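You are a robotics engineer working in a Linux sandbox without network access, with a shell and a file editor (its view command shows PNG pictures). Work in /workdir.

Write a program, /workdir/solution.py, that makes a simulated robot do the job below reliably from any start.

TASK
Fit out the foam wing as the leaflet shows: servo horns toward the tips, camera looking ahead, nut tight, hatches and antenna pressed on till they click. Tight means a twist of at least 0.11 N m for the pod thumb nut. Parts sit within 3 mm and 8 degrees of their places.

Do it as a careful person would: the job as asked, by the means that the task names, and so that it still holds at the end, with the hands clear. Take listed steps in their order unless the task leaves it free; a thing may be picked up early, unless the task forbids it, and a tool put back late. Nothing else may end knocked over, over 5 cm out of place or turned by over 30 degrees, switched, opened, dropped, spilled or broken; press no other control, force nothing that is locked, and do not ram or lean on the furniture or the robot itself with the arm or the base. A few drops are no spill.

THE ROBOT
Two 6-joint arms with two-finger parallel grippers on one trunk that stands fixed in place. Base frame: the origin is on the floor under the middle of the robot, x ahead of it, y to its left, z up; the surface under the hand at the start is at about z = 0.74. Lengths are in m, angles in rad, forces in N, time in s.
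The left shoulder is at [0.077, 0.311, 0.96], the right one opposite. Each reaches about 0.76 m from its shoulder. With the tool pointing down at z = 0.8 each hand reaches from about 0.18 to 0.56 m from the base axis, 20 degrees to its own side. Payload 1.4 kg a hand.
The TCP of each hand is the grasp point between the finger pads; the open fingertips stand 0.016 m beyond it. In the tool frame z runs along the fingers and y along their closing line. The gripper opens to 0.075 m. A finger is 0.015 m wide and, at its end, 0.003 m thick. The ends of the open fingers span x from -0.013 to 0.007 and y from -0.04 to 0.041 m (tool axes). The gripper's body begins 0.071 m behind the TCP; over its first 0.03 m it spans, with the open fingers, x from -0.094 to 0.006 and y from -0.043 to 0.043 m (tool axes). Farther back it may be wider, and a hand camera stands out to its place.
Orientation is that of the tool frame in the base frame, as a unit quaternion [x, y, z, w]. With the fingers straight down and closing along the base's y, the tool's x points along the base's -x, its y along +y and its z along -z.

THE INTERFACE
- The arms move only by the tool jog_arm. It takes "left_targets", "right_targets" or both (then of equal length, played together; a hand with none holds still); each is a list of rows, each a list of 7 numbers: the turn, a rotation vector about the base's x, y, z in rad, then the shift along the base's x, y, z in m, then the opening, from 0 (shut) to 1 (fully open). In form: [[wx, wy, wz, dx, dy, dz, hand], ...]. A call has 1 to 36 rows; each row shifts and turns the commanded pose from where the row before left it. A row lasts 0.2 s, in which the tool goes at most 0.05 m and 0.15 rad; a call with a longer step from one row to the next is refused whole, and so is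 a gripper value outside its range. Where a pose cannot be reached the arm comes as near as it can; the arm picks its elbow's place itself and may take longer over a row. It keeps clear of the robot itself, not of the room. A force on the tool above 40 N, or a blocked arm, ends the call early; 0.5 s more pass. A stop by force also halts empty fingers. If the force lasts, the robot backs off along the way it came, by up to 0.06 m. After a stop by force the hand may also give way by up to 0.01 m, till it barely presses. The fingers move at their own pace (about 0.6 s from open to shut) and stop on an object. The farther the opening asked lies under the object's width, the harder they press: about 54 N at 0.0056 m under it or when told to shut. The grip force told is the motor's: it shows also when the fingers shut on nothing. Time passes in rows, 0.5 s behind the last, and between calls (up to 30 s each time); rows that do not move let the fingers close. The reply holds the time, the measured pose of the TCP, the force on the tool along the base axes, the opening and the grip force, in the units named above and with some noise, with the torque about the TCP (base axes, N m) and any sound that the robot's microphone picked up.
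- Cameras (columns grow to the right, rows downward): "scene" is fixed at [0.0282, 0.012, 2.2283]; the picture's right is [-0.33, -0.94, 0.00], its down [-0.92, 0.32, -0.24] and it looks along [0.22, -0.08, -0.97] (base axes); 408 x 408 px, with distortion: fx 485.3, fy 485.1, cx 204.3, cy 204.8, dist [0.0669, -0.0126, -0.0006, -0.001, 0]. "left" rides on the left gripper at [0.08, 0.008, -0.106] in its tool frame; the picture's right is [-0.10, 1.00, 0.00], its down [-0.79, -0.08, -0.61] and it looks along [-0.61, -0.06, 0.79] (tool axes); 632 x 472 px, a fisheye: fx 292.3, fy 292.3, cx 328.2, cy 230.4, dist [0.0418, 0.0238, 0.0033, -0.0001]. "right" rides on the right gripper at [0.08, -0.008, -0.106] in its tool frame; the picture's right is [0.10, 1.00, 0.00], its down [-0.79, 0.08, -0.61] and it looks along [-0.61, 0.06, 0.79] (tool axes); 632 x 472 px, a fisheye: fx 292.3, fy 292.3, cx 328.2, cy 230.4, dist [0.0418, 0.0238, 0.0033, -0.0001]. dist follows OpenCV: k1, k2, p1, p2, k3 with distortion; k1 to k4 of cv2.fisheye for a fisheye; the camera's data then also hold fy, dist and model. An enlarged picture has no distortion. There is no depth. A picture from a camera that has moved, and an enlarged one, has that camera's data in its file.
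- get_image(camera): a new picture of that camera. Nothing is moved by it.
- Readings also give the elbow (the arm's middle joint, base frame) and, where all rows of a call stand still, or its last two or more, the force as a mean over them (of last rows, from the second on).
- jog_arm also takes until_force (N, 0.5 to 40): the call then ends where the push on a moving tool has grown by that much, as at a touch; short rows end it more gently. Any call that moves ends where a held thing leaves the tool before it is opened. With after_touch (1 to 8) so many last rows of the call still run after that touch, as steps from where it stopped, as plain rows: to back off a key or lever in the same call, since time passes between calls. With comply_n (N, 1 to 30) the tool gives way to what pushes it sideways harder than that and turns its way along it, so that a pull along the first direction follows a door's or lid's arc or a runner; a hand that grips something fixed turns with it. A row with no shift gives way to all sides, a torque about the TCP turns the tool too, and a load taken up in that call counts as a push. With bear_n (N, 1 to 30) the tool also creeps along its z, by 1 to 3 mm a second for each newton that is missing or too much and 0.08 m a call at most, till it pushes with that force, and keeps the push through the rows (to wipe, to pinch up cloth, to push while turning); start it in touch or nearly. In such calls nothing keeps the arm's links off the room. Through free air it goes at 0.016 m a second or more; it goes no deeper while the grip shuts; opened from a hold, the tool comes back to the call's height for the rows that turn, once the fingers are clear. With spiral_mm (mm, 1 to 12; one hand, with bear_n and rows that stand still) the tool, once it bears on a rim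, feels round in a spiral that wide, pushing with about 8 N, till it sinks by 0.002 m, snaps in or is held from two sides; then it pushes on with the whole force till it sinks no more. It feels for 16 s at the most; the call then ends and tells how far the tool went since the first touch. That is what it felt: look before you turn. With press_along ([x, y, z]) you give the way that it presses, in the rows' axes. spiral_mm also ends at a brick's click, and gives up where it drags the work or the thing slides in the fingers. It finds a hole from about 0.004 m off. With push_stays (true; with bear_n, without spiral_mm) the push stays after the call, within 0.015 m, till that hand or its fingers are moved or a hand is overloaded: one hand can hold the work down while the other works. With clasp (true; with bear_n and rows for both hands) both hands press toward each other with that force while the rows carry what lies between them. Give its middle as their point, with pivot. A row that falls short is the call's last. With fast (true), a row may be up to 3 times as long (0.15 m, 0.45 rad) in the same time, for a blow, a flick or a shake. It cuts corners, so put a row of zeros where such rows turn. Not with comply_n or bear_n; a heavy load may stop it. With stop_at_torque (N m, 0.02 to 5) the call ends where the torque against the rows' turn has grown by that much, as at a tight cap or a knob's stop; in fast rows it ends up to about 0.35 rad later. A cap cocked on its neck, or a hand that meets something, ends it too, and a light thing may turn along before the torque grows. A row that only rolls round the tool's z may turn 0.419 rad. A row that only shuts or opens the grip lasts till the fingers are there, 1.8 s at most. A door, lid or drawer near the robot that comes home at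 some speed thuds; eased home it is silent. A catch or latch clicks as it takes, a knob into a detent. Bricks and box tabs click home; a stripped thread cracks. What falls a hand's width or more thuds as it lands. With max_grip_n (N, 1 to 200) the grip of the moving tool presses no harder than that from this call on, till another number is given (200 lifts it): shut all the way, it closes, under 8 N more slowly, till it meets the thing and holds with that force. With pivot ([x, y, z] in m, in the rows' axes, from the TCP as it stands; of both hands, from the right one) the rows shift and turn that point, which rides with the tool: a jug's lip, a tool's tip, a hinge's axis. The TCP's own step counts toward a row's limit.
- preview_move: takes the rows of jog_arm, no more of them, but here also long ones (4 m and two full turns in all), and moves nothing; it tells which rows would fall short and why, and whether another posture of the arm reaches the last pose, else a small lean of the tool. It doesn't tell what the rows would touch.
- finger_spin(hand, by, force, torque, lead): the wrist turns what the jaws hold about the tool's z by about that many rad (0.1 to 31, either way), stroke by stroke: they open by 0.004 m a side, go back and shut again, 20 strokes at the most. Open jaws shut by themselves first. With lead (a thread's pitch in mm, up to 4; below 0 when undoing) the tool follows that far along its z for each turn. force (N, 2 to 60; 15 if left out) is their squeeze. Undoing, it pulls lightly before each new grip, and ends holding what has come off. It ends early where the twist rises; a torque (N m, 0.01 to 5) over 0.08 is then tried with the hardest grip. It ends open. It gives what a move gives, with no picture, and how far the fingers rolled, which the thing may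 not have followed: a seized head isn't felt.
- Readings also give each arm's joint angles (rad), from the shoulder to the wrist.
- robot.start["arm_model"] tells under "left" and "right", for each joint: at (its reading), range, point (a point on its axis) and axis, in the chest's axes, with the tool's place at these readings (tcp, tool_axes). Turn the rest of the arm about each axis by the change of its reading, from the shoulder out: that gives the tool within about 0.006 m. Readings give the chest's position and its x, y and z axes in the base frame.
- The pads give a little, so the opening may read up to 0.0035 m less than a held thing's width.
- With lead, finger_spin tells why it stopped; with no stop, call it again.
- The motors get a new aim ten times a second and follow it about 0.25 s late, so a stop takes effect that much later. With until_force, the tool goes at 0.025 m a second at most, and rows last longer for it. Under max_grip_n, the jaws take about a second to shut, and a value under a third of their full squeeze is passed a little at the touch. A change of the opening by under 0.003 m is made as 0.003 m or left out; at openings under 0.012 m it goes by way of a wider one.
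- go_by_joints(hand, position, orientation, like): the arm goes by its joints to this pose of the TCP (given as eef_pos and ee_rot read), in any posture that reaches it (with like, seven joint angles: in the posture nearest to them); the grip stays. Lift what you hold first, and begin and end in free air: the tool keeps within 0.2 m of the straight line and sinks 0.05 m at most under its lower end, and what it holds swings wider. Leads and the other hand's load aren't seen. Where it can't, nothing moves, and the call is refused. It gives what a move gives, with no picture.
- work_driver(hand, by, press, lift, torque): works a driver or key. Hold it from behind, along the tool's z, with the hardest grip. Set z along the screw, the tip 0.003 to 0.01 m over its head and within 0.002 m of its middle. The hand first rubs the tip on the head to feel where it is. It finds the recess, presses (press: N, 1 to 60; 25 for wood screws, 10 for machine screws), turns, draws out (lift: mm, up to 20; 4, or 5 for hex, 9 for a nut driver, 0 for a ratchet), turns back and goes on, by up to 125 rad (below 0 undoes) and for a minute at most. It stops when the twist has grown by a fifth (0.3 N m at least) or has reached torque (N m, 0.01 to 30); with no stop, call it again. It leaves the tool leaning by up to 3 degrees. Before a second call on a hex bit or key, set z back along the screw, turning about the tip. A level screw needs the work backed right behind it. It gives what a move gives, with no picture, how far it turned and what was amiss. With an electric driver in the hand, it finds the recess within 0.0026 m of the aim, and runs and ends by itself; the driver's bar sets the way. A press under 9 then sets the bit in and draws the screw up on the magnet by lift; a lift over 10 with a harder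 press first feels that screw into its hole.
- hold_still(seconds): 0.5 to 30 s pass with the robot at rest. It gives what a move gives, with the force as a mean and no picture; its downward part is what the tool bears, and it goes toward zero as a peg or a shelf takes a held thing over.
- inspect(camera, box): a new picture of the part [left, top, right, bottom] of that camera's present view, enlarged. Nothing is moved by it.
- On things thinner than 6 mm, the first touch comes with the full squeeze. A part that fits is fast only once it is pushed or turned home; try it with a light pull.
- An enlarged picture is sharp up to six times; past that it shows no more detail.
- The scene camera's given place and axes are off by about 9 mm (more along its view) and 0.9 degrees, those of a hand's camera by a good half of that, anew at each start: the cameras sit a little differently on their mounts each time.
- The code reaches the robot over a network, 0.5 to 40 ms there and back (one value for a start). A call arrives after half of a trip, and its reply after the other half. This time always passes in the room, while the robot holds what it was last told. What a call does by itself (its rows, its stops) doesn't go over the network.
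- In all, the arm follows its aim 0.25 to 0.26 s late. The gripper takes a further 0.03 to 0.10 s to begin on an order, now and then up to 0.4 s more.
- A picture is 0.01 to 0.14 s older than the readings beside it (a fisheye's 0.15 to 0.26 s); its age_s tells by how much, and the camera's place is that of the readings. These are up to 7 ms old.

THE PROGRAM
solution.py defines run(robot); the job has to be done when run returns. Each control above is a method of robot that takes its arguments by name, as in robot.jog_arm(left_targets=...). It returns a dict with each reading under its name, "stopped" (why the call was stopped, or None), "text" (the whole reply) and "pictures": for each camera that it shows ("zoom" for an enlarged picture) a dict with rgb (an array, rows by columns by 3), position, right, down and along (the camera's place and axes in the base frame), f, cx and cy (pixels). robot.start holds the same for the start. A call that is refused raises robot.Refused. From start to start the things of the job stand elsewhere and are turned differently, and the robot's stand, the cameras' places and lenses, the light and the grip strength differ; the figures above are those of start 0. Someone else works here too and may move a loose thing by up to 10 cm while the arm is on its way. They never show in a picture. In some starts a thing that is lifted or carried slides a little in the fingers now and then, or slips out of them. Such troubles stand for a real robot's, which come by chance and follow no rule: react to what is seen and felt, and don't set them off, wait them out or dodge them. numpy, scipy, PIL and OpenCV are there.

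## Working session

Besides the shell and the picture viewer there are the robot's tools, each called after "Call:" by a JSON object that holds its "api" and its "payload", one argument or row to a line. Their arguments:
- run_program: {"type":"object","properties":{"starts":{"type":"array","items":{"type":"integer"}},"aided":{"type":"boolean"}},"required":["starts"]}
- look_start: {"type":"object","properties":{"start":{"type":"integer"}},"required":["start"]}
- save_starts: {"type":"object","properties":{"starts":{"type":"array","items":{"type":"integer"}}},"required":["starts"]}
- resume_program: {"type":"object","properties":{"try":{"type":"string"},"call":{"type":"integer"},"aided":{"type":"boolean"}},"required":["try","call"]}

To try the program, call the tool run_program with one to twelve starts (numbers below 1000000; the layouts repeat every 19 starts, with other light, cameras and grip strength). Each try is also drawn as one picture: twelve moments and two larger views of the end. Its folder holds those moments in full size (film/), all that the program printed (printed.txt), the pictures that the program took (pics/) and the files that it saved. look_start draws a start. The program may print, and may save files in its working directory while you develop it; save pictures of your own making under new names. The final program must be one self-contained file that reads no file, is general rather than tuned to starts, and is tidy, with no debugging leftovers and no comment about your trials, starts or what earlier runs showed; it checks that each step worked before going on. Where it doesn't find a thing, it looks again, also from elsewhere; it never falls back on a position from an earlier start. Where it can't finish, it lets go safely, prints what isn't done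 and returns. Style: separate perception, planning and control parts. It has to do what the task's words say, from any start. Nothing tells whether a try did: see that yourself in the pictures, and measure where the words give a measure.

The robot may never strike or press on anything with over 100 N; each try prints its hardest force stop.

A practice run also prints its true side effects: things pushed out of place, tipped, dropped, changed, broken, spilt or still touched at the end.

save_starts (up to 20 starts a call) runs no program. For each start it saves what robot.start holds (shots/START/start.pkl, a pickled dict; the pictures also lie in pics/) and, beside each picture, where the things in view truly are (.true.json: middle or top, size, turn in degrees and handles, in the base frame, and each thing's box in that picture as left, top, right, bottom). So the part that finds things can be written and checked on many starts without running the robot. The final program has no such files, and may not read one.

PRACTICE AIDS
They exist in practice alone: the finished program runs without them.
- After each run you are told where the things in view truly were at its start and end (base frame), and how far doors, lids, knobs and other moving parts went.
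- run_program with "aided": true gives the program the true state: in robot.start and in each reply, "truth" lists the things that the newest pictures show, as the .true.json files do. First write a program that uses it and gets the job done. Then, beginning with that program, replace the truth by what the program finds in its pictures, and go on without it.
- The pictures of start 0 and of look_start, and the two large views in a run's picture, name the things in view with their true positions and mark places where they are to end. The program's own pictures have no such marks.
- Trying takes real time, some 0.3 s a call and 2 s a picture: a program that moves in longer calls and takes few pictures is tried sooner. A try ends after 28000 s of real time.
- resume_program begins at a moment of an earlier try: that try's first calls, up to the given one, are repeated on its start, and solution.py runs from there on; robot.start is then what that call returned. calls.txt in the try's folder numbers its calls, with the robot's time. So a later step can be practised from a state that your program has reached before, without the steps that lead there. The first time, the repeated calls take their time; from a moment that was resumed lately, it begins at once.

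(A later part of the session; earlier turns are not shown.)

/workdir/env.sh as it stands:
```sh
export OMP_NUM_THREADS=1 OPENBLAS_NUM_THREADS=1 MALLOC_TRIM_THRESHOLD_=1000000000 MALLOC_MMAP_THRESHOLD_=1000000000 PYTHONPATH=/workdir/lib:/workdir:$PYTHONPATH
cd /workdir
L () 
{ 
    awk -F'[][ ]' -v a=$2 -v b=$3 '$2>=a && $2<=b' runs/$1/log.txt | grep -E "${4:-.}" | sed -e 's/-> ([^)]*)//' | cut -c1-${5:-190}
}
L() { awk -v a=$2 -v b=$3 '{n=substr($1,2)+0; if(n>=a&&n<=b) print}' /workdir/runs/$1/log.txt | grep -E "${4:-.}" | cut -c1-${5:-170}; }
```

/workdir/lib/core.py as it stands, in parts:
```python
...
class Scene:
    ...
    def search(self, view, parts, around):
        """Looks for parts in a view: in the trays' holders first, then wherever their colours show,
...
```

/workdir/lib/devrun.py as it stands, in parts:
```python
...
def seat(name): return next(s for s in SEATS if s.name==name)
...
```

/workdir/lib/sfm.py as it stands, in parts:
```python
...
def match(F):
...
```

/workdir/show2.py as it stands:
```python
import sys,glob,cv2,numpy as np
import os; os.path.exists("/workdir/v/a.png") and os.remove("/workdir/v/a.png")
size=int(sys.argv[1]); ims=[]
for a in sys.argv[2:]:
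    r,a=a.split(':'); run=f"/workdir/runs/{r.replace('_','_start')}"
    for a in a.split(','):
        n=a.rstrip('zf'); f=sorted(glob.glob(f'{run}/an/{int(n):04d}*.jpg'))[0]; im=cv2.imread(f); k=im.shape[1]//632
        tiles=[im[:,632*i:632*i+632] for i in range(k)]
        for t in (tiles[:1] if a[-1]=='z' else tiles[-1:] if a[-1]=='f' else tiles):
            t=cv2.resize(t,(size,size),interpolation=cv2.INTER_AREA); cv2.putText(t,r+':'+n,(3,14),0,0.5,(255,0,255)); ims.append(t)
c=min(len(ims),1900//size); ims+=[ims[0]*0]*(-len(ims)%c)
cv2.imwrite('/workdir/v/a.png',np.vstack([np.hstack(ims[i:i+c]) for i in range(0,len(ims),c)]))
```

```bash
cd /workdir; sed -n '10,60p;120,200p;262,351p' src/c_catalogue.py
```

```text
FUSELAGE_WIDTH = 63.6
STUD_X = 108.0
TIP = 16.0              # the fingertips lie this far beyond the TCP
FULL_OPENING = 75.0


def wing_top(x, y):
    """Height of the wing panel's upper surface."""
    span = np.abs(y)
    leading, trailing = -101.42 + 0.5775 * span, 95.9 + 0.1912 * span
    s = np.clip((x - leading) / (trailing - leading), 1e-4, 1.05)
    section = 0.2969 * s ** 0.5 - 0.126 * s - 0.3516 * s ** 2 + 0.2843 * s ** 3 - 0.1015 * s ** 4
    return 2.8 + 10 * (25.16 - 0.0629 * span) * section


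def draped(corners, pieces, closed=False):
    """A line between the corners, laid on the wing panel."""
    corners = np.array(corners + corners[:1] if closed else corners, float)
    steps = np.arange((len(corners) - 1) * pieces + (not closed)) / pieces
    x, y = (np.interp(steps, np.arange(len(corners)), column) for column in corners.T)
    return np.c_[x, y, wing_top(x, y)]


def leading_edge(y):
    return -102.17 + 0.5882 * y


def hinge_line(y):
    return 57.43 + 0.2664 * y


def trailing_edge(y):
    return 94.94 + 0.1913 * y


def make_wing():
    def panel_pocket(x, y, a, b):
        return Marking(draped([(x - a, y - b), (x + a, y - b), (x + a, y + b), (x - a, y + b)], 3, True), "hollow")

    markings = [Marking(rectangle(x - a, x + a, -b, b, DECK), "hollow") for x, a, b in
                ((-123.2, 9.5, 10.5), (-61.1, 35.4, 17.4), (-7, 7.5, 14.5), (46.9, 13.4, 18.4), (75.1, 8, 18.5))]
    markings += [Marking([(23, -27, DECK), (23, 27, DECK)], "hollow", False),
                 Marking([(17, 27, DECK), (17, -27, DECK)], "hollow", False),
                 panel_pocket(-11, -72, 14.5, 14.5), panel_pocket(-11, 72, 12.5, 12.5)]
    half = [panel_pocket(63, 122, 12, 12.5),
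            Marking(draped([(23, 36), (23, 110.5), (17, 110.5), (17, 36)], 4), "hollow", False),
            Marking(draped([(leading_edge(160) + 12, 160), (hinge_line(160) - 2, 160)], 8), "orange", False),
            Marking(draped([(hinge_line(186) - 2, 186), (leading_edge(186) + 12, 186)], 8), "orange", False),
            Marking(draped([(hinge_line(194), 194), (hinge_line(52), 52), (trailing_edge(52) - 2, 52)], 6),
                    "orange", False),
            Marking([(trailing_edge(y), y, 3.4) for y in (54, 219)], "orange", False),
    return Shape([block(23, 24, 0, 12.1, "blue", 1.1), decal(-7, 7, 0, 9.1, 12.1, "yellow"),
                  lathe([(4, 12), (4, 13.3)], "white", 0, -6, 10, outline=False), horn],
                 [Marking(rectangle(-7.1, 7.1, 0, 9.15, 12.1), "yellow")])


def make_transmitter():
    ribs = [box(-12, 12, y - 0.75, y + 0.75, 10, 12.5, "purple", outline=False) for y in (-11.5, -8.3, 8.3, 11.5)]
    return Shape([block(28, 28, 0, 10, "purple", 1), lathe([(5.3, 10), (5.3, 14)], "gold", sides=6, outline=False),
                  lathe([(3, 14), (3, 20.6), (2.15, 22)], "gold", sides=14)] + ribs)


def make_camera():
    lens = shift(-4.7, 0, 16.3) @ turn(Y, -75.6 * DEG)
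    return Shape([block(18, 20, 0, 8.2, "teal", 0.8), box(-4.7, 9, -9.45, 9.45, 8.2, 24.9, "black", 1),
                  box(-3.8, 8.7, 9.5, 11.5, 9.4, 22, "teal", 0.8), box(-3.8, 8.7, -11.5, -9.5, 9.4, 22, "teal", 0.8),
                  lathe([(6.7, -1), (6.7, 6.8)], "black", sides=16, creases=False).moved(lens),
                  lathe([(8, 6.8), (8, 11.6)], "black", sides=16, creases=False).moved(lens)])


def make_pod():
    """The origin lies in the hole for the stud."""
    shaft = shift(0, 0, 18.8) @ turn(Y, 90 * DEG)
    return Shape([Solid([octagon(-10.9, 35.8, 15, 2.6, z) for z in (0, 3.5)], "crimson"),
                  box(28.3, 33, -10.9, 10.9, 2.5, 29.8, "crimson", 1),
                  lathe([(9.4, 34), (9.4, 45.4)], "gold").moved(shaft),
                  box(47.5, 52, -50, 50, 15, 22.6, "black", outline=False)],
                 [Marking(circle(x, 0, 3.5, 2.45, 10)[::-1], "crimson") for x in (0, 17)])


def make_nut():
    return Shape([lathe([(8.85, 3), (8.85, 12)], "teal"), lathe([(6.5, 0), (6.5, 3)], "teal", sides=14, creases=False),
                  lathe([(2.2, 11), (2.2, 12.05)], "black", sides=8, outline=False)],
                 [Marking(circle(0, 0, 12, 2.25, 10), "hollow")], 1.2)


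def make_fin():
    """The origin lies under the middle of the root."""
    outline = [(-29.8, 0), (29.8, 0), (29.8, 21), (44.2, 78), (16.8, 78), (-29.8, 20.8)]
    stripe = [(2.1, 2, 60), (8.7, 2, 68.1), (41.7, 2, 68.1), (39.6, 2, 60)]
    return Shape([Solid([[(x, y, z) for x, z in outline] for y in (-2, 2)], "orange"),
                  Solid([[(x, y, z) for x, _, z in stripe] for y in (-2.05, 2.05)], "black", outline=False)],
                 [Marking(stripe, "black", facing=Y), Marking(mirrored(stripe), "black", facing=-Y)], 2.0)


def make_hatch(length, height, colour):
    rings = [octagon(inset - length / 2, length / 2 - inset, 27 - inset, 2.3, z)
             for inset, z in ((0, 0), (0, height - 4.9), (5, height))]
    return Shape([Solid(rings, colour)], spacing=2.0)


def make_antenna():
    return Shape([lathe([(6, 0), (6, 9.8)], "gold", sides=16), lathe([(5.7, 9.8), (5.7, 18), (4.3, 19.8)], "black", sides=16),
                  lathe([(2.5, 19.8), (2.5, 26.6)], "black", sides=12, creases=False),
                  lathe([(3, 26.6), (8.8, 30.7), (8.8, 42.5), (7, 45)], "white", sides=16)])


def make_tray():
    """The floor and the four walls, with the edges of the rim and of the label."""
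    def rim(inset):
        corner = [(150 - inset, 84.2), (147.4 - 0.7 * inset, 90.4 - 0.7 * inset), (141.2, 93 - inset)]
        side = [(x, y, RIM) for x, y in corner] + [(-x, y, RIM) for x, y in corner[::-1]]
        return np.vstack([side, mirrored(side)])

    walls = [box(-150, 150, y, y + 3, 0, RIM, "tray", outline=False) for y in (-93, 90)]
    walls += [box(x, x + 3, -93, 93, 0, RIM, "tray", outline=False) for x in (-150, 147)]
    return Shape(walls + [block(300, 186, 0, TRAY_FLOOR, "tray", outline=False)],
                 [Marking(rim(0), "tray", slack=0.2), Marking(rim(2.9), "hollow", slack=0.2),
                  Marking(rectangle(-141.8, -132.5, -48.2, 48.2, TRAY_FLOOR), "white")], 4.0)


def make_tray_body(holders):
    return Shape(TRAY.solids + [box(x - a, x + a, y - b, y + b, 0, top, "tray") for x, y, a, b, top in holders], spacing=50)


def make_leaflet():
    """The origin lies in the middle of the card's foot, with x toward its back."""
    return Shape([Solid([[(0, y, 0), (150, y, 0), (150, y, 275), (125, y, 275)] for y in (-225, 225)], "white")], spacing=50)


@dataclass
class Grip:
LEAFLET = make_leaflet()
SHELF = Shape([box(-200, 160, -425, 425, 795, 859, "black"), box(-200, 62, -425, 425, 859, 1060, "black")]
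              + [box(0, 128, y - 60, y + 60, 859, 1022, "black") for y in (-300, 300)], spacing=1000)     # the robot's trunk
KINDS = {
    "spar": Kind(Shape([block(5, 220, 0, 12, "black", 0.8)], spacing=2.5), "black", 2,
                 [Grip(0, (-2.5, -10, 0.8), (2.5, 10, 11.2)), Grip(2, (-1.7, -10, 0), (1.7, 10, 12))],
                 reversible=True, thin=True, tray="right", knobs=[(0, y, 12) for y in (0, -50, 50)]),
    "servo": Kind(make_servo(), "blue", 1, box_grips(23, 24, 12.1, 1), knobs=[(0, 6, 12.1)]),
    "battery": plain_kind(70, 34, 24, "yellow", 2.5, (22, 3.5)),
    "autopilot": plain_kind(26, 36, 16, "green", 0.9, (4.5, 11)),
    "receiver": plain_kind(14, 28, 15, "white", 0.8, (3, 5)),
    "motor driver": plain_kind(15, 36, 15, "red", 3.1, (2, 11)),
    "transmitter": Kind(make_transmitter(), "purple", 4, box_grips(28, 28, 10, 1), knobs=[(x, 0, 10) for x in (-10.5, 10.5)]),
    "satellite": Kind(Shape([block(24, 24, 0, 13, "black", 1), block(18.1, 18.1, 12, 17, "tan", 0.4)]), "black", 4,
                      box_grips(24, 24, 13, 1)),
    "pod": Kind(make_pod(), "crimson", 1, [Grip(1, (29, -10.9, 9), (32.5, 10.9, 29))],
                knobs=[(7, y, 3.5) for y in (-10, 10)]),
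    "nut": Kind(make_nut(), "teal", 24, [Grip(1, (-1, -8.85, 3), (1, 8.85, 12)), Grip(2, (-5, -5, 0), (5, 5, 12))], tray="right"),
    "tail hatch": Kind(make_hatch(64, 16, "black"), "black", 2, [Grip(1, (-29, -27, 0), (29, 27, 11))], tray="right"),
    "nose hatch": Kind(make_hatch(114, 19, "orange"), "orange", 2, [Grip(1, (-54, -27, 0), (54, 27, 14))], tray="right"),
    "antenna": Kind(make_antenna(), "gold", 24, [Grip(1, (-1, -8.8, 31), (1, 8.8, 42.5)), Grip(2, (-4, -4, 0), (4, 4, 45))],
                    topples=True, tray="right"),
    "camera": Kind(make_camera(), "teal", 1, [Grip(1, (-3, -11.5, 10), (8, 11.5, 21.2))], knobs=[(2, 0, 24.9)]),
    "fin": Kind(make_fin(), "orange", 1, [Grip(1, (18, -2, 46), (36, 2, 77)), Grip(0, (-29.8, -2, 0), (29.8, 2, 21))],
                thin=True, knobs=[(21, 0, 78)]),
}


@dataclass
class Tray:
    name: str
    body: Shape
    holders: list       # the kinds of part that it has holders for, each with its pose in the tray


TRAYS = {
    "left": Tray("gear tray", make_tray_body([(19.7, -61.9, 23, 5, 16), (101.7, -61.9, 23, 5, 16), (81.9, 20.1, 2, 2, 12)]),
                 [("fin", shift(19.7, -61.9, TRAY_FLOOR)), ("fin", shift(101.7, -61.9, TRAY_FLOOR)),
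                  ("pod", shift(81.9, 20.1, TRAY_FLOOR))]),
    "right": Tray("hatch tray", make_tray_body([(-82, 67.9, 10, 5.5, 12), (98, 67.9, 10, 5.5, 12), (35, -59, 2.5, 2.5, 12)]),
                  [("spar", shift(8, 67.9, TRAY_FLOOR) @ turn(Z, np.pi / 2))]),
}


@dataclass(eq=False)
class Seat:
    """A part's place in the wing.  Coming down, the part first touches at the height `rim` over its
    place; it may be let go anywhere below the height `caught`.  `rise` tells how much higher a
    pocket's rim is on its +x and its +y side than opposite.  `leans` limits, in degrees, how far the
    tool may lean toward its camera's side."""
    name: str
    kind: str
    frame: np.ndarray
    rim: float
    caught: float
    fit: str
    rise: tuple = (0, 0)
    leans: tuple = (-90, 90)


def deck_pocket(name, kind, x, floor):
    return Seat(name, kind, shift(x, 0, floor), DECK - floor, min(DECK - floor - 0.5, 9), "pocket")


def panel_pocket(name, kind, x, y, floor, angle=0.0):
    half = KINDS[kind].shape.high[:2]
    rims = np.array([[wing_top(*(x, y) + side * half * way) for side in (1, -1)] for way in np.eye(2)]) - floor
    return Seat(name, kind, shift(x, y, floor) @ turn(Z, angle), rims.mean(), rims.min() - 0.5, "pocket", rims[:, 0] - rims[:, 1])


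SEATS = [
    Seat("spar", "spar", shift(20, 0, 10), DECK - 10, 13.5, "slot"),
    panel_pocket("left servo", "servo", 63, 122, 6, np.pi),
    panel_pocket("right servo", "servo", 63, -122, 6),
    deck_pocket("battery", "battery", -61.1, 12),
    deck_pocket("autopilot", "autopilot", 46.9, 19),
    deck_pocket("radio receiver", "receiver", -7, 19),
    deck_pocket("motor driver", "motor driver", 75.1, 19),
    panel_pocket("video transmitter", "transmitter", -11, -72, 13),
    panel_pocket("satellite receiver", "satellite", -11, 72, 13),
    Seat("motor pod", "pod", shift(STUD_X, 0, DECK), 10, 3, "stud"),
    Seat("thumb nut", "nut", shift(STUD_X, 0, DECK + 3.5), 6.5, 4, "thread", leans=(10, 35)),
    Seat("tail hatch", "tail hatch", shift(59, 0, DECK), 5, 3.5, "click"),
    Seat("nose hatch", "nose hatch", shift(-47, 0, DECK), 5, 3.5, "click"),
    Seat("antenna", "antenna", shift(-11, -72, 27), 8, 5, "click", leans=(-8, 8)),
    deck_pocket("camera", "camera", -123.2, 19),
    Seat("right fin", "fin", shift(79.2, -202, 3.3), 18.5, 13.5, "slot"),
    Seat("left fin", "fin", shift(79.2, 202, 3.3), 18.5, 13.5, "slot"),
]
NUT_SEAT = next(seat for seat in SEATS if seat.fit == "thread")
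```

```bash
cd /workdir; source env.sh; python3 show2.py 600 031_13:475z,478z,489z,503z
```

```text
(no output)
```

View /workdir/v/a.png

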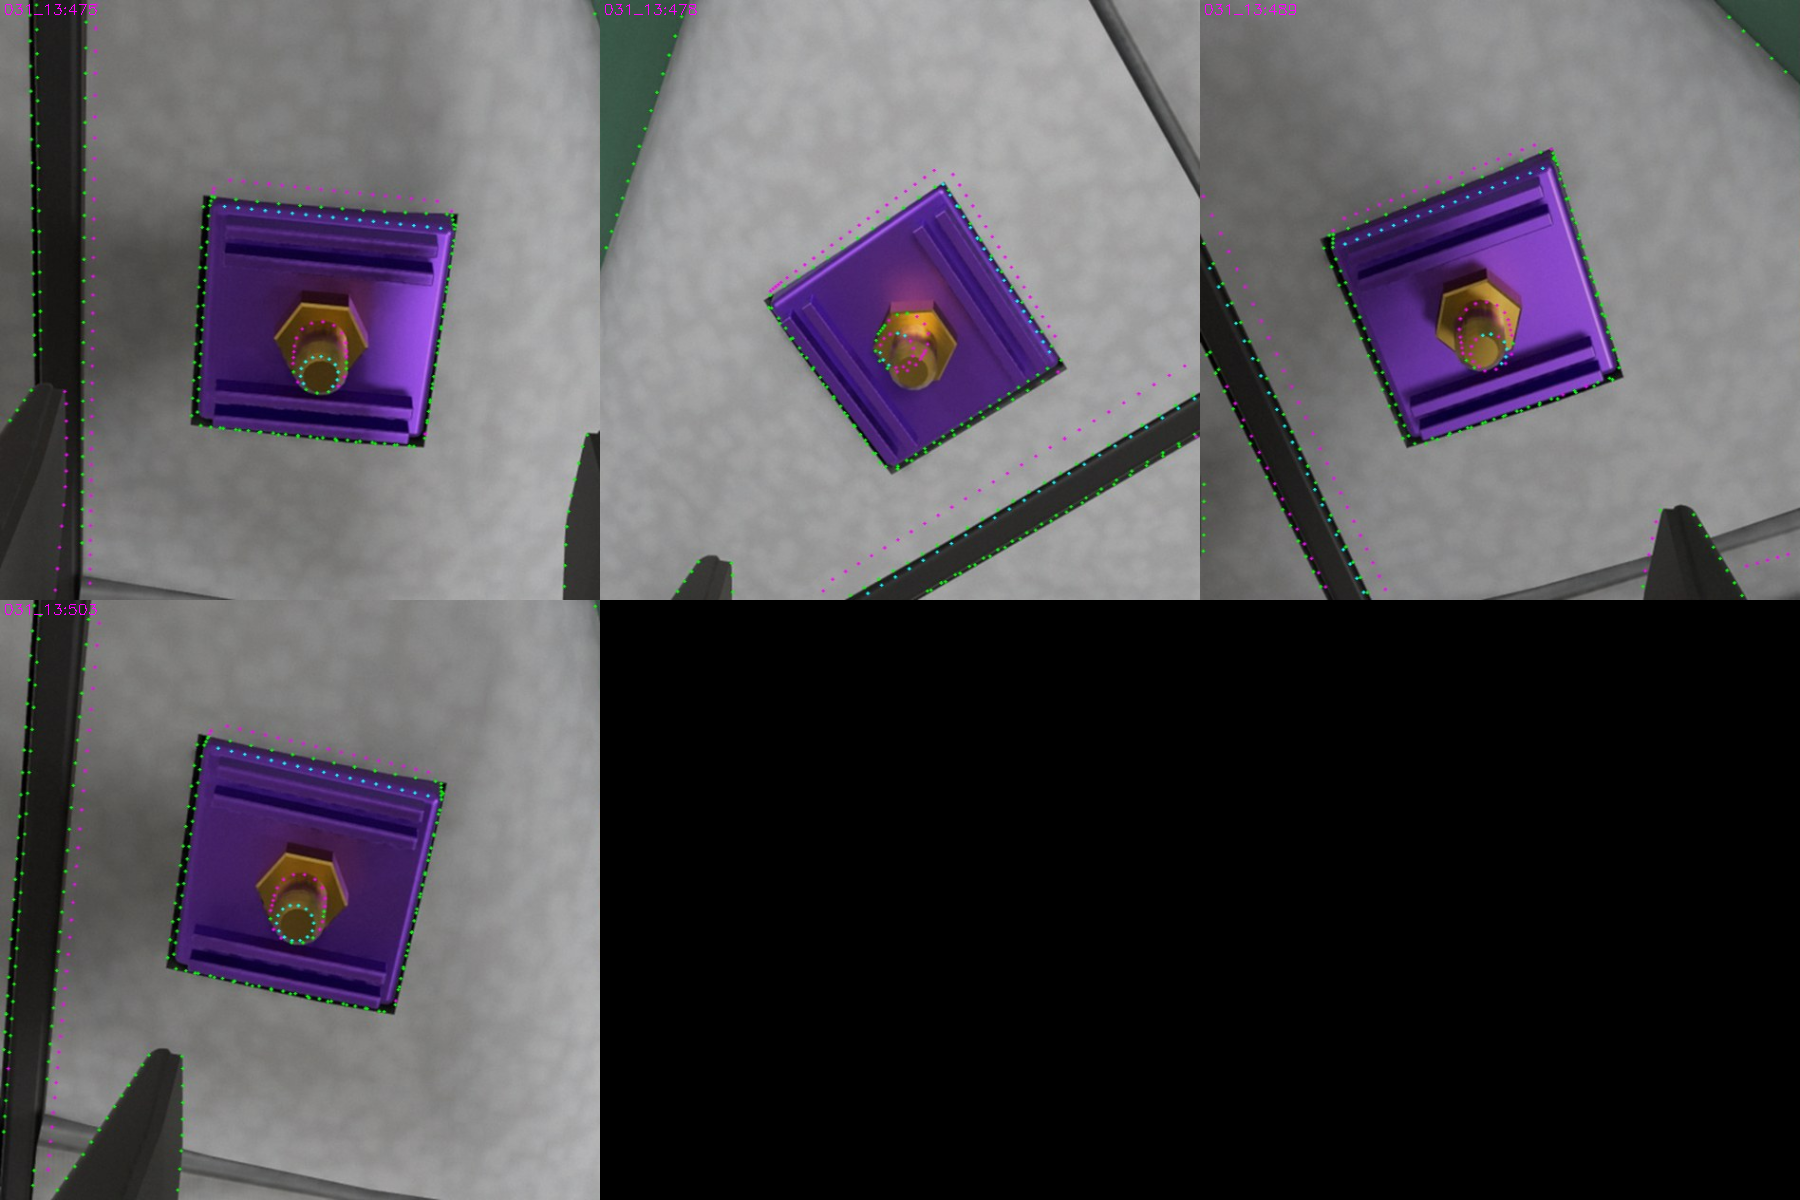

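```bash
cd /workdir; cat src/d_fit.py; cat t17.py t18.py lib/rp.py
```

```text
# ======================================================================================
# Perception: pictures, colours and the fit of a shape to the edges in a picture
# ======================================================================================

# Hue in degrees, its tolerance, and the usual saturation, in the measure of colour_features.
HUES = {"blue": (-116, 22, 0.75), "yellow": (82, 14, 1.0), "gold": (79, 16, 0.85), "green": (168, 24, 0.55),
        "red": (33, 14, 1.0), "crimson": (12, 14, 0.95), "purple": (-55, 25, 0.75), "teal": (-148, 20, 0.8),
        "orange": (62, 12, 1.0), "tray": (68, 30, 0.19), "table": (178, 25, 0.25)}
GLARE = 5.3     # above this log brightness, yellow bleaches


def colour_features(rgb):
    """Log brightness, saturation and hue of balanced colours."""
    logs = np.log(np.maximum(rgb, 0) + np.float32(10))
    a = (logs[..., 0] - logs[..., 1]) * np.float32(0.7071)
    b = (logs[..., 0] + logs[..., 1] - 2 * logs[..., 2]) * np.float32(0.4082)
    return logs.mean(-1), np.hypot(a, b), np.degrees(np.arctan2(b, a))


def colour_lean(features, colour):
    """How much a colour leans toward the named one; a step of 1 is a clear difference."""
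    brightness, saturation, hue = features
    if colour in HUES:
        centre, tolerance, usual = HUES[colour]
        match = np.exp(-0.5 * (wrap(hue - centre, 360) / (1.5 * tolerance)) ** 2)
        glare = 8 * np.maximum(brightness - GLARE, -0.15) if colour == "yellow" else 0
        return 4 * np.minimum(saturation / usual, 1.3) * match + glare
    if colour == "black":
        return -4 * brightness - 5 * saturation
    if colour == "hollow":
        return -7 * brightness
    if colour == "tan":
        return 3 * brightness
    if colour == "foam":
        return 2 * brightness - 6 * saturation
    return 4 * brightness - 8 * saturation


def ramp(values, zero, one):
    return np.clip((values - zero) / (one - zero), 0, 1)


def colour_match(features, colour):
    """From 0 to 1, how well a colour fits the named one."""
    brightness, saturation, hue = features
    if colour in HUES:
        centre, tolerance, usual = HUES[colour]
        match = ramp(np.abs(wrap(hue - centre, 360)), 1.7 * tolerance, 0.9 * tolerance)
        bleached = 0.75 * ramp(brightness, GLARE, GLARE + 0.08) * ramp(np.abs(hue - 88), 16, 10) if colour == "yellow" else 0
        match = match * ramp(saturation / (1 - bleached), 0.3 * usual, 0.55 * usual)
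        return match * ramp(saturation, 2.6 * usual, 1.8 * usual) if usual < 0.3 else match
    warm = ramp(np.abs(hue - 65), 45, 25)
    if colour == "black":
        return ramp(brightness, 4.7, 4.35) * ramp(saturation - 0.17 * warm, 0.2, 0.12)
    if colour == "tan":
        return ramp(brightness, 4.6, 5.0) * warm * ramp(saturation, 0.08, 0.15) * ramp(saturation, 0.55, 0.4)
    if colour == "foam":
        return ramp(brightness, 4.3, 4.7) * ramp(saturation, 0.17, 0.1)
    return ramp(brightness, 4.7, 5.0) * ramp(saturation + 0.04 * warm, 0.175, 0.115)


class Picture:
    """A picture with its lens.  Points are given in the camera's frame."""

    def __init__(self, data, balance=(1, 1, 1)):
        self.rgb = np.asarray(data["rgb"], np.float32) * np.asarray(balance, np.float32)
        self.focal = np.array([data["f"], data.get("fy", data["f"])], float)
        self.centre = np.array([data["cx"], data["cy"]], float) - 0.5
        self.bend = np.r_[1, data["dist"]] if data.get("model") == "fisheye" else None
        self.size = np.array(self.rgb.shape[1::-1])
        self.blurred = {}

    def project(self, points):
        if self.bend is None:
            return points[..., :2] / np.maximum(points[..., 2:], 1e-3) * self.focal + self.centre
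        off_axis = np.maximum(np.hypot(points[..., 0], points[..., 1]), 1e-9)
        angle = np.arctan2(off_axis, points[..., 2])
        scale = angle * np.polynomial.polynomial.polyval(angle ** 2, self.bend) / off_axis
        return points[..., :2] * scale[..., None] * self.focal + self.centre

    def rays(self, pixels):
        flat = (np.asarray(pixels, float) - self.centre) / self.focal
        if self.bend is None:
            return unit(np.concatenate([flat, np.ones_like(flat[..., :1])], -1))
        radius = np.maximum(np.linalg.norm(flat, axis=-1, keepdims=True), 1e-9)
        angle = radius
        for _ in range(8):
            angle = radius / np.polynomial.polynomial.polyval(angle ** 2, self.bend)
        return np.concatenate([flat / radius * np.sin(angle), np.cos(angle)], -1)

    def holds(self, points, border=3):
        pixels = self.project(points)
        inside = np.all((pixels > border) & (pixels < self.size - 1 - border), -1)
        return inside & (points[..., 2] > 0.42 * np.linalg.norm(points, axis=-1))

    def pixel_size(self, points):
        """Millimetres that one pixel covers at these points."""
        distance = np.linalg.norm(points, axis=-1)
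        return (distance if self.bend is not None else np.abs(points[..., 2]) ** 1.5 / distance ** 0.5) / self.focal[0]

    def sample(self, points, blur=0.7):
        blur = round(blur, 1)
        if blur not in self.blurred:
            self.blurred[blur] = cv2.GaussianBlur(self.rgb, (0, 0), blur)
        pixels = self.project(points).astype(np.float32).reshape(len(points), -1, 2)
        colours = cv2.remap(self.blurred[blur], pixels, None, cv2.INTER_LINEAR, borderMode=cv2.BORDER_REPLICATE)
        return colours.reshape(points.shape)


@dataclass
class Edges:
    """Edge points of a shape, each with the image edges that it may be."""
    index: np.ndarray       # which of the shape's edge points
    points: np.ndarray      # in the shape's frame
    planes: np.ndarray      # per candidate, the normal of the plane through the camera and the image edge
    merit: np.ndarray       # per candidate, from 0 to 1
    sigma: np.ndarray
    weight: np.ndarray
    crease: np.ndarray


def find_edges(pictures, shape, frame, reach, blockers=(), choices=3):
    """Searches across the shape's visible edges, each in the sharpest picture that shows it.
    `frame` is the shape's pose in the camera's frame; blockers are (shape, pose, margin)."""
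    eye = inv(frame)[:3, 3]
    local, along, normal, shows, crease = shape.contour(eye)
    points = apply(frame, local)
    sizes = np.array([np.where(picture.holds(points), picture.pixel_size(points), np.inf) for picture in pictures])
    index = np.flatnonzero(shows & np.isfinite(sizes.min(0)))
    probe = local[index] + 0.15 * normal[index] * (shape.owner[shape.edge[index]] >= 0)[:, None]
    hidden = shape.hides(eye, probe)
    hidden &= np.arange(len(shape.solids)) != shape.owner[shape.edge[index]][:, None]
    index = index[~hidden.any(1)]
    for other, other_frame, margin in blockers:
        back = inv(other_frame)
        index = index[~other.hides(back[:3, 3], apply(back, points[index]), margin, 0.5 + 2 * margin).any(1)]
    found = []
    for number, picture in enumerate(pictures):
        mine = index[sizes.argmin(0)[index] == number]
        if not len(mine):
            continue
        pixel = sizes[number, mine]
        stride = np.maximum(pixel * 0.8, reach / 12)
        half = int(np.clip(np.ceil(reach / stride.min()), 3, 12)) + 3
        tangent, across = along[mine] @ frame[:3, :3].T, normal[mine] @ frame[:3, :3].T
        line = points[mine, None] + (np.arange(-half, half + 1) * stride[:, None])[..., None] * across[:, None]
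        width = (0.33 * shape.length[mine])[:, None, None] * tangent[:, None]
        blur = max(0.7, 0.6 * float(np.median(stride / pixel)))
        profile = sum(picture.sample(line + side * width, blur) for side in (-1, 0, 1)) / 3
        slope = np.linalg.norm(profile[:, 2:] - profile[:, :-2], axis=-1)[:, 1:-1]
        features, lean = colour_features(profile), np.zeros(profile.shape[:2])
        colours = shape.colour[shape.edge[mine]]
        for colour in set(colours):
            lean[colours == colour] = colour_lean([f[colours == colour] for f in features], colour)
        fall = lean[:, 1:-5] - lean[:, 5:-1]
        before, strength, after = slope[:, :-2], slope[:, 1:-1], slope[:, 2:]
        merit = strength / (strength + 25) * ((strength >= before) & (strength > after) & (strength > 5))
        merit *= np.where(crease[mine, None], 0.6, np.clip(fall, 0.02, 1))
        best = np.argsort(-merit, 1)[:, :choices]
        peak = 0.5 * (before - after) / np.minimum(before - 2 * strength + after, -1e-6)
        offset = (best + np.clip(np.take_along_axis(peak, best, 1), -0.5, 0.5) - (half - 3)) * stride[:, None]
        planes = unit(np.cross(tangent[:, None], points[mine, None] + offset[..., None] * across[:, None]))
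        planes *= np.sign(dot(planes, across[:, None]))[..., None]
        edge = shape.edge[mine]
        slack = shape.slack[edge] + crease[mine] * (0.1 + 0.4 * shape.radius[edge])
        found.append((mine, local[mine], planes, np.take_along_axis(merit, best, 1),
                      np.hypot(slack, 0.5 * stride), np.minimum(shape.length[mine] / 3, 1), crease[mine]))
    return Edges(*(np.concatenate(column) for column in zip(*found))) if found else None


@dataclass
class Fit:
    frame: np.ndarray
    information: np.ndarray     # inverse covariance of a small step in the shape's own axes, from the edges alone
    support: float = 0.0        # share of the visible outline that lies on a fitting image edge
    seen: float = 0.0           # length of the visible outline
    edges: Edges = None


def fit_shape(pictures, shape, guess, covariance, reaches, blockers=(), prior=None):
    """Moves the shape from `guess` onto the image edges.  `covariance` tells how far it may lie from
    the prior pose (the guess, if none is given), in the shape's own axes."""
    frame, prior, stiffness = guess, guess if prior is None else prior, np.linalg.inv(covariance)
    fit = Fit(guess, np.zeros((6, 6)))
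    for reach in reaches:
        edges = find_edges(pictures, shape, frame, reach, blockers)
        if edges is None:
            return Fit(frame, np.zeros((6, 6)))
        for scale in reach * np.array([0.6, 0.45, 0.3, 0.2, 0.15, 0.1]):
            planes = edges.planes @ frame[:3, :3]
            miss = dot(edges.planes, apply(frame, edges.points)[:, None])
            width = np.hypot(scale, 1.5 * edges.sigma)[:, None]
            likely = edges.merit * np.exp(-0.5 * (miss / width) ** 2)
            likely /= likely.sum(1, keepdims=True) + 0.12
            weight = (likely * (edges.weight / (edges.sigma ** 2 + 0.1 * scale ** 2))[:, None]).ravel()
            rows = np.concatenate([planes, np.cross(edges.points[:, None], planes)], -1).reshape(-1, 6)
            information = 0.3 * (rows.T * weight) @ rows
            pull = 0.3 * (rows.T * weight) @ miss.ravel() + stiffness @ as_step(inv(prior) @ frame)
            frame = frame @ from_step(-np.linalg.solve(information + stiffness, pull))
        length = shape.length[edges.index] * ~edges.crease
        fit = Fit(frame, information, likely.sum(1) @ length / max(length.sum(), 1e-6), length.sum(), edges)
    return fit


# replay all seat checks that have a truth; compare
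from rp import *
import re,glob,sys,os
def cases():
    for f in sorted(glob.glob('runs/0[23]*_start*/log.txt')):
        d=f.split('/')[1]; run=d.replace('start','')
        for l in open(f):
            m=re.match(r'\[(\d+) \S+ SEAT (.*?) (True|False) .*TRUE \((\S+) (\S+) (\S+)\) yaw (\S+) tilt (\S+) z \[(\S+), (\S+)\]',l)
            if m and os.path.exists(f'runs/{d}/obs/{int(m[1]):04d}.pkl'): yield run,int(m[1]),m[2],[float(x) for x in m.groups()[3:]]
C=list(cases())
if __name__=='__main__':
    print(len(C)); import collections; print(collections.Counter(c[2] for c in C))
    out=[]
    for run,n,name,t in C:
        try: scene,view=replay(run,n)
        except Exception as e: print(run,n,repr(e)[:80]); continue
        p=next((p for p in scene.parts if p.seat and p.seat.name==name),None)
        if p: out.append((run,n,name,t,scene,view,p))
        for pic in view.pictures: pic.blurred={}
        pickle.dump(out[-1],open(f'/tmp/seat_{run}_{n}.pkl','wb')); out=[]
from rp import *
import glob,sys
rows=[]
for f in sorted(glob.glob('/tmp/seat_*.pkl')):
    run,n,name,t,scene,view,p=pickle.load(open(f,'rb')); p.seat=next(s for s in SEATS if s.name==name); k=p.kind
    t0=time.time(); r=scene.check_seat(view,p); dt=time.time()-t0
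    c=apply(p.frame,k.shape.corners); top=c[:,2].max(); hc=apply(p.seat.frame,k.shape.corners); mid=(c.min(0)+c.max(0))/2; hm=(hc.min(0)+hc.max(0))/2
    tout=t[6]-hc[:,2].max(); txy=np.array(t[:2])-hm[:2]
    good=r and sits_well(p); tgood=tout<2.5 and min(t[4],abs(180-t[4]))<6 and np.linalg.norm(txy)<4.5
    flag='' if good==tgood and (not r or abs(top-t[6])<2.2) else '<<< FALSE OK' if good and not tgood else '<< miss' if tgood and not good else '< pose'
    if flag or len(sys.argv)>1: print(run,n,name,r,'%.2f'%p.score,f6(misfit(k,p.seat,p.frame)),'top %.1f'%(top-hc[:,2].max()),'| true top %.1f xy %s tilt %.0f'%(tout,np.round(txy),t[4]),flag)
    rows.append((dt,flag))
import collections; print(collections.Counter(r[1] for r in rows),'mean t %.2f'%np.mean([r[0] for r in rows]))
"""offline replay of an observation"""
from cal import *
import core
def load_obs(run,call):
    a,b=run.split('_'); scene,hand,shots,opening,others=pickle.load(open(f'/workdir/runs/{a}_start{b}/obs/{call:04d}.pkl','rb'))
    for s in shots: s['rgb']=np.ascontiguousarray(cv2.imdecode(s['rgb'],1)[...,::-1])
    for p in scene.parts:
        if p.seat: p.seat=next(s for s in SEATS if s.name==p.seat.name)
    return scene,hand,shots,opening,others
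def replay(run,call):
    scene,*rest=load_obs(run,call); return scene,scene.observe(*rest)
def part(scene,name): return next(p for p in scene.parts if p.name==name)
def f6(s): return '('+' '.join(f'{x:.1f}' for x in s[:3])+' | '+' '.join(f'{x/DEG:.1f}' for x in s[3:])+')'
```

```bash
cd /workdir; source env.sh; (python3 t17.py > /tmp/t17.out 2>&1 &) ; cat > t19.py <<'EOF'
# compact table of insertion attempts
import re,glob,sys
for f in sorted(glob.glob(f'runs/{sys.argv[1]}_start*/log.txt')):
    st=f.split('/')[1][9:]; seat=''; cur=[]
    def flush(res):
        global cur
        if len(cur)>2 and re.search(sys.argv[2],seat): print(st,seat[:9],cur[0][0],' '.join('[%s]'%c[1] for c in cur[int(sys.argv[3]):]),res)
        cur=[]
    for l in open(f):
        if '=====' in l and 'over' not in l and 'nut ' not in l.replace('thumb nut',''): flush('?'); seat=l.split('===== ')[1].split(' real')[0]
        m=re.match(r'\[(\d+) \S+ [LR] (\d+)r \((\S+) (\S+) (\S+)\).*F \((\S+) (\S+) (\S+)\).*rel \((\S+) (\S+) (\S+) \|',l)
        if m:
            if float(m[5])>10 and cur: flush('RETRY')
            elif abs(float(m[5]))<25 and int(m[2])<8: cur.append((m[1],'%s %s %.0f/%.0f'%(m[9],m[10],float(m[11]),float(m[8]))))
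        m=re.search(r'SEAT .*TRUE.*tilt (\d+) z (.*)',l)
        if m: flush('tilt '+m[1])
EOF
python3 t19.py 031 'servo|battery|auto|radio|driver|video|satel|camera' 2
```

```text
11 left serv 88 [1.6 1.6 10/1] [-1.7 0.2 9/-1] [-3.6 -0.5 6/0] [-3.5 -0.6 4/-0] [-3.2 -0.4 1/2] tilt 0
11 right ser 112 [-2.1 -3.2 11/-0] [0.4 0.3 11/1] [2.2 0.9 6/0] [2.4 1.1 6/0] [2.1 0.8 6/1] tilt 0
11 battery 138 [-2.5 -2.4 17/-0] [1.3 0.5 17/-1] [1.2 1.6 13/-0] [0.6 0.8 0/-0] tilt 0
11 autopilot 161 [-3.4 -1.5 9/0] [1.2 1.9 9/0] [2.1 1.7 0/0] [2.1 1.8 0/-0] tilt 0
11 radio rec 186 [-2.4 -1.8 10/-0] [1.2 0.9 9/0] [1.2 1.3 2/0] [0.5 0.4 1/1] tilt 0
11 motor dri 209 [-2.0 -2.2 9/0] [1.0 0.7 8/0] [2.0 -0.4 3/-0] [1.8 0.6 4/-1] tilt 0
11 video tra 237 [-1.3 -2.3 13/0] [1.7 -0.4 10/-0] [1.5 -0.8 8/1] [1.7 -1.1 7/1] [1.1 -1.3 7/2] tilt 0
11 satellite 266 [-1.4 -1.7 12/0] [0.5 -0.2 11/-0] [1.5 -0.6 6/1] [1.8 -0.3 4/0] tilt 0
11 camera 752 [-3.9 -1.7 11/2] [-2.7 -0.6 11/3] [-1.9 0.2 6/4] [-1.8 -0.1 4/7] [0.0 -0.9 -2/8] tilt 0
13 left serv 49 [-2.8 -2.5 13/-0] [-2.4 -1.4 12/0] [0.3 1.7 10/1] [3.4 3.1 6/0] [2.7 1.9 5/1] [2.5 1.6 5/2] tilt 0
13 right ser 100 [0.9 1.8 11/-1] [-0.8 -1.3 8/-1] [-1.2 -2.4 8/0] [-1.6 -2.2 3/0] [-1.9 -1.5 3/1] tilt 0
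13 battery 128 [-2.1 -1.0 18/-2] [1.6 0.9 17/0] [4.2 0.5 15/0] [4.7 -0.7 12/3] [4.8 -1.7 10/8] RETRY
13 battery 138 [2.5 0.9 27/-1] [0.6 1.7 18/-1] [1.8 2.5 17/-0] [-0.8 -1.9 16/-2] [-0.7 -2.0 8/-1] [-2.3 -2.9 4/-1] [-0.2 -2.0 0/0] tilt 0
13 autopilot 169 [-1.7 -1.7 10/-0] [-0.7 1.3 8/0] [0.6 1.2 4/0] [-0.6 0.4 4/1] tilt 0
13 radio rec 194 [-3.3 -1.1 8/-0] [-0.1 1.9 10/0] [0.5 1.1 2/-0] [0.6 1.3 1/-0] [0.5 0.3 1/-0] RETRY
13 radio rec 208 [3.0 0.5 12/-1] [2.7 0.9 11/-1] [-0.8 -0.3 10/-0] [-2.7 -1.3 4/0] [-2.6 -1.4 2/1] tilt 0
13 motor dri 241 [3.3 0.2 13/-0] [-0.3 -2.7 10/1] [-2.0 -2.3 7/0] [-1.1 -3.1 5/1] [-0.6 -3.0 4/2] RETRY
13 motor dri 253 [1.4 4.3 14/-1] [4.8 -0.8 19/-0] [0.5 3.3 8/-1] [-1.4 -0.6 8/-0] [-2.2 -2.0 6/-0] [-1.7 -1.6 6/1] [-0.9 -1.4 6/4] RETRY
13 motor dri 271 [1.7 1.3 13/1] [2.9 1.0 12/0] [-0.0 -0.9 10/-0] [-2.7 -4.1 6/1] [-2.3 -4.4 6/1] [-1.8 -4.8 5/2] RETRY
13 motor dri 292 [2.2 0.3 15/-0] [1.8 -1.5 11/-0] [2.0 -0.7 10/0] [-1.7 0.6 9/-1] [-2.8 -1.5 10/-0] [-2.2 -2.1 6/1] [-1.4 -2.9 5/2] RETRY
13 motor dri 316 [2.7 0.3 12/1] [2.0 -2.4 13/-1] [-0.7 0.7 7/0] [-2.7 -0.4 9/0] [-2.6 -0.6 6/0] [-1.9 -1.3 6/0] RETRY
13 motor dri 355 [2.3 1.9 13/-0] [2.8 2.3 11/1] [1.2 0.2 8/-0] [-1.4 -2.3 6/1] [-0.1 -1.7 5/1] [-0.2 -0.9 1/1] tilt 0
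13 video tra 383 [-2.5 -2.5 13/0] [0.1 -1.3 13/0] [0.4 -1.3 10/1] [0.1 -1.1 9/3] [-0.0 -1.5 7/3] tilt 19
13 video tra 461 [-1.2 -1.8 11/1] [-0.3 -0.0 11/1] [1.4 1.9 7/2] [1.6 1.7 7/1] [1.6 1.9 6/1] tilt 0
13 satellite 574 [-1.2 -2.9 14/0] [0.3 -1.0 13/-0] [0.6 0.2 9/2] [0.7 -0.0 8/3] [0.6 0.4 8/5] RETRY
13 satellite 586 [2.0 1.6 14/0] [2.0 1.2 13/0] [-1.6 0.2 10/1] [-2.5 0.8 7/-0] [-2.5 0.8 3/0] tilt 0
13 camera 906 [-2.2 -1.5 12/1] [-1.7 -0.9 12/1] [1.0 0.5 2/0] [0.7 -0.2 1/3] [0.1 -0.5 1/3] tilt 0
6 left serv 71 [-1.0 -2.5 11/0] [0.7 1.2 10/0] [1.2 3.1 6/1] [1.4 2.8 6/1] [1.2 2.5 5/1] tilt 0
6 right ser 103 [-0.8 -2.4 12/1] [1.0 -0.3 10/2] [3.1 0.3 8/2] [2.7 -0.2 8/1] [3.0 -0.8 7/2] tilt 0
6 battery 130 [-1.4 -2.3 19/0] [1.4 -0.1 17/-0] [0.6 0.5 14/2] [1.3 -0.1 -0/2] tilt 0
6 autopilot 153 [-2.2 -2.4 8/0] [1.1 1.1 8/-1] [1.4 1.4 4/-0] [1.4 0.8 3/-0] [1.1 0.2 0/1] tilt 0
6 radio rec 179 [-1.0 -1.6 9/0] [0.4 -0.2 8/-0] [0.5 1.7 2/0] [1.0 1.3 1/1] tilt 0
6 motor dri 202 [-0.9 -3.2 10/1] [0.5 1.4 8/0] [1.8 1.8 3/1] [1.7 1.7 3/0] tilt 0
6 video tra 230 [-2.3 -2.2 11/0] [1.2 0.8 10/0] [1.5 1.1 8/0] [1.7 0.9 8/2] [1.2 0.7 7/1] tilt 0
6 satellite 256 [-1.4 -2.1 12/0] [1.1 -0.5 11/1] [0.9 1.3 6/0] [1.5 1.1 6/1] tilt 0
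6 camera 673 [-2.7 -1.2 13/3] [-1.7 -0.9 13/4] [0.7 0.1 2/5] [0.8 0.3 2/4] tilt 0
7 left serv 60 [-2.0 -2.1 10/-0] [1.1 1.2 10/0] [2.4 3.2 6/1] [2.0 3.4 5/2] [2.0 2.8 5/2] tilt 0
7 right ser 93 [0.8 0.6 9/0] [1.6 0.6 4/-1] [1.9 0.9 4/0] tilt 0
7 battery 128 [-0.2 -2.7 20/-2] [1.1 1.2 16/-1] [-0.4 1.4 13/1] [-0.1 1.5 -0/0] tilt 0
7 autopilot 151 [-2.3 -1.7 9/1] [0.2 0.4 9/-0] [0.4 0.4 4/0] [0.5 0.4 3/0] [0.3 0.3 2/1] tilt 0
7 radio rec 177 [-1.9 -1.5 9/-0] [-0.3 0.7 7/1] [0.6 0.3 3/-1] [0.7 0.5 2/0] RETRY
7 radio rec 190 [1.0 1.6 11/-1] [2.2 1.7 11/0] [-1.6 -0.7 8/0] [-0.6 0.2 1/-0] [-1.2 -0.9 1/-0] tilt 0
7 motor dri 223 [-1.0 -2.6 10/1] [-0.4 0.5 6/0] [1.2 1.2 4/-0] [0.1 0.3 2/1] tilt 0
7 video tra 248 [-2.3 -1.9 11/-0] [0.1 -0.2 10/-0] [0.7 0.6 7/2] [0.8 0.6 7/2] [-0.3 0.0 6/0] tilt 0
7 satellite 289 [0.4 -4.1 14/1] [1.2 -2.9 13/0] [0.6 -1.1 8/0] [2.2 -0.5 7/4] [2.2 -0.6 6/6] tilt 30
7 satellite 323 [3.7 0.4 15/-0] [0.1 -1.5 12/-0] [-1.7 -0.8 9/0] [-2.3 -0.8 7/2] [-1.7 -0.3 6/2] RETRY
7 satellite 335 [4.3 0.9 24/-0] [0.8 2.2 15/1] [1.1 2.3 12/0] [0.1 0.4 11/1] [-0.0 -0.9 8/0] [0.1 -0.7 7/2] [0.7 -0.2 5/3] tilt 0
7 camera 632 [-1.6 -1.2 9/-0] [0.3 -0.6 9/-1] [-0.0 0.4 7/0] [0.3 -0.1 0/1] tilt 0
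```

```bash
cd /workdir; source env.sh; L 031_start13 228 365 'look.*load|NOTE|plan|watch' 200 | sed -e 's/look . wing ([^)]*)//' ; L 031_start13 194 206 'look.*load' 200| sed -e 's/look . wing ([^)]*)//';  L 031_start7 177 189 'look.*load' 200| sed -e 's/look . wing ([^)]*)//'
```

```text
[228 333s] plan 2.1s motor driver motor driver 2.2 left tilt 15 head 88 open 24 short 0.0 > left tilt 15 head -94 open 19 short 4.5 tip (0.0 0.9 6.8) w 15.0
[240 357s]  load 0.84 (0.5 -0.2 0.1 | 0.0 -0.6 -0.0) rel (2.8 2.7 30.7 | -0.3 0.7 0.5) TRUE (79.0 2.0 58.0) yaw -180 tilt 1 z [50, 65]
[243 360s]  load 0.86 (0.1 0.0 -0.0 | -0.0 0.1 -0.0) rel (-0.8 3.5 10.2 | 7.1 -14.1 0.0) TRUE (73.0 1.7 37.0) yaw -179 tilt 15 z [26, 48]
[251 368s]  load 0.81 (-0.0 0.0 -0.1 | -0.0 0.2 0.0) rel (-1.1 -4.3 6.8 | 0.2 -0.8 0.1) TRUE (74.4 -5.2 33.0) yaw -180 tilt 0 z [25, 40]
[255 372s]  load 0.84 (-0.0 0.0 0.0 | 0.0 -0.1 0.0) rel (1.0 -7.2 30.5 | -0.3 -1.1 -0.1) TRUE (77.4 -6.1 57.0) yaw -180 tilt 1 z [49, 64]
[258 374s]  load 0.85 (0.1 -0.0 -0.0 | -0.0 -0.2 -0.0) rel (-0.2 -0.0 30.8 | -0.2 0.1 0.2) TRUE (75.1 -0.2 57.0) yaw -180 tilt 1 z [49, 64]
[261 377s]  load 0.85 (-0.0 -0.0 -0.0 | -0.0 0.3 0.0) rel (2.5 6.2 13.1 | 7.1 -14.7 0.1) TRUE (76.8 4.9 40.0) yaw -179 tilt 16 z [28, 51]
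[269 385s]  load 0.81 (-0.2 -0.1 0.1 | 0.0 0.1 -0.0) rel (-1.5 -1.6 7.5 | -0.1 -0.3 0.5) TRUE (75.2 -2.2 34.0) yaw -180 tilt 0 z [26, 41]
[273 388s]  load 0.82 (0.2 0.0 0.0 | -0.0 -0.4 0.0) rel (0.1 -2.4 28.2 | -0.3 -0.4 0.6) TRUE (76.3 -3.1 55.0) yaw -180 tilt 0 z [48, 63]
[275 388s]  load 0.83 (-0.0 0.0 0.1 | 0.0 -0.1 -0.0) rel (0.2 -2.4 28.2 | -0.4 -0.4 0.6) TRUE (76.3 -3.1 55.0) yaw -180 tilt 0 z [48, 63]
[278 394s] watch True (-0.9 -0.0 -1.6 | 0.0 -1.9 0.0)
[282 401s]  load 0.84 (0.7 0.1 1.2 | -0.0 2.2 -0.0) rel (2.7 5.4 15.5 | 8.9 -14.7 0.3) TRUE (77.9 3.0 42.0) yaw -179 tilt 17 z [30, 54]
[290 409s]  load 0.82 (-0.2 -0.0 0.2 | 0.0 0.2 -0.0) rel (-2.7 -6.4 6.8 | -0.5 -0.6 0.3) TRUE (73.5 -7.3 33.0) yaw -180 tilt 1 z [25, 41]
[294 412s]  load 0.84 (0.0 0.1 0.0 | -0.0 -0.2 0.0) rel (-0.1 -5.4 28.5 | -0.5 -0.9 0.4) TRUE (76.4 -6.1 55.0) yaw -180 tilt 1 z [47, 63]
[297 414s]  load 0.84 (0.1 0.0 0.1 | 0.0 -0.3 0.0) rel (-1.7 -3.6 33.9 | -0.5 -0.3 -0.4) TRUE (75.3 -4.2 61.0) yaw 179 tilt 0 z [53, 69]
[300 419s] watch True (-1.3 -0.0 -1.9 | 0.0 -2.4 0.0)
[304 425s]  load 0.81 (1.0 0.0 1.5 | -0.0 2.5 -0.0) rel (4.7 3.7 12.6 | -4.0 -14.5 0.1) TRUE (78.9 3.0 38.0) yaw 179 tilt 15 z [28, 48]
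[312 434s]  load 0.83 (-0.2 -0.1 0.2 | 0.0 0.3 -0.0) rel (-2.6 -4.7 7.1 | -0.1 -0.6 0.1) TRUE (73.4 -6.3 33.0) yaw 179 tilt 1 z [26, 41]
[315 436s]  load 0.84 (0.1 0.0 -0.1 | -0.0 -0.1 -0.0) rel (-3.7 -3.0 16.8 | 0.2 -0.1 -0.0) TRUE (72.3 -4.3 43.0) yaw 179 tilt 0 z [36, 51]
[318 438s]  load 0.84 (-0.1 -0.0 0.1 | 0.0 0.1 0.0) rel (0.1 0.1 27.0 | 0.3 0.0 0.1) TRUE (77.2 -1.1 54.0) yaw -180 tilt 0 z [47, 62]
[321 442s] watch True (-1.2 0.0 -2.2 | 0.0 -2.3 -0.0)
[325 449s]  load 0.81 (1.1 0.1 1.7 | -0.0 2.4 0.0) rel (3.4 1.3 15.0 | -4.8 -14.5 0.2) TRUE (78.1 1.0 41.0) yaw 179 tilt 15 z [31, 52]
[333 457s]  load 0.81 (-0.2 -0.1 0.3 | 0.0 0.2 -0.0) rel (-1.8 -2.6 7.7 | -0.4 -0.3 0.3) TRUE (74.3 -4.2 34.0) yaw -180 tilt 1 z [26, 42]
[336 459s]  load 0.84 (0.1 0.0 -0.1 | -0.0 -0.2 -0.0) rel (-6.3 0.5 16.1 | 0.3 0.7 0.2) TRUE (72.2 -1.3 45.0) yaw -180 tilt 0 z [37, 52]
[336 459s] NOTE the motor driver does not go in
[340 466s]  load 0.85 (-0.0 0.0 -0.0 | -0.0 0.2 0.0)  
[345 474s] plan 2.8s motor driver motor driver 1.3 right tilt 0 head -0 open 45 short 0.0 > right tilt 0 head -4 open 40 short 4.5 tip (-0.9 0.0 5.9) w 36.0
[357 494s]  load 0.86 (0.9 0.1 0.6 | 0.1 0.3 -0.2) rel (1.5 1.2 36.2 | 0.4 0.1 -0.2) TRUE (75.1 0.8 64.0) yaw -180 tilt 0 z [56, 72]
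[360 496s]  load 0.88 (-0.1 -0.1 0.2 | -0.0 -0.2 0.0) rel (-0.6 0.7 11.1 | 6.7 -14.4 -0.0) TRUE (71.2 -1.4 38.0) yaw -179 tilt 16 z [27, 49]
[196 291s]  load 0.67 (0.0 -0.0 0.0 | -0.0 0.1 -0.0) rel (-1.4 -3.4 17.1 | -8.5 14.5 0.2) TRUE (-4.8 -3.4 43.0) yaw -179 tilt 17 z [32, 54]
[204 300s]  load 0.73 (-13.6 0.1 2.0 | 0.1 40.9 -0.0) rel (-0.7 3.4 3.7 | 40.5 0.9 -0.3) TRUE (-6.0 0.6 27.0) yaw -180 tilt 1 z [19, 35]
[179 284s]  load 0.66 (0.1 0.0 -0.1 | -0.0 -0.0 0.0) rel (-2.2 -3.3 17.9 | -8.3 14.7 -0.2) TRUE (-6.0 -1.9 44.0) yaw -179 tilt 17 z [33, 55]
[186 291s]  load 0.74 (-0.8 -0.2 -2.3 | 0.1 -16.9 -0.0) rel (-0.7 -7.1 5.2 | -17.9 0.9 -0.5) TRUE (-7.0 0.2 28.0) yaw 179 tilt 1 z [20, 36]
[189 295s]  load 0.78 (-6.0 0.2 8.0 | -0.1 51.5 0.1) rel (-1.2 7.3 15.9 | 34.9 0.6 -0.6) TRUE (-6.9 3.2 45.0) yaw -180 tilt 1 z [38, 53]
```

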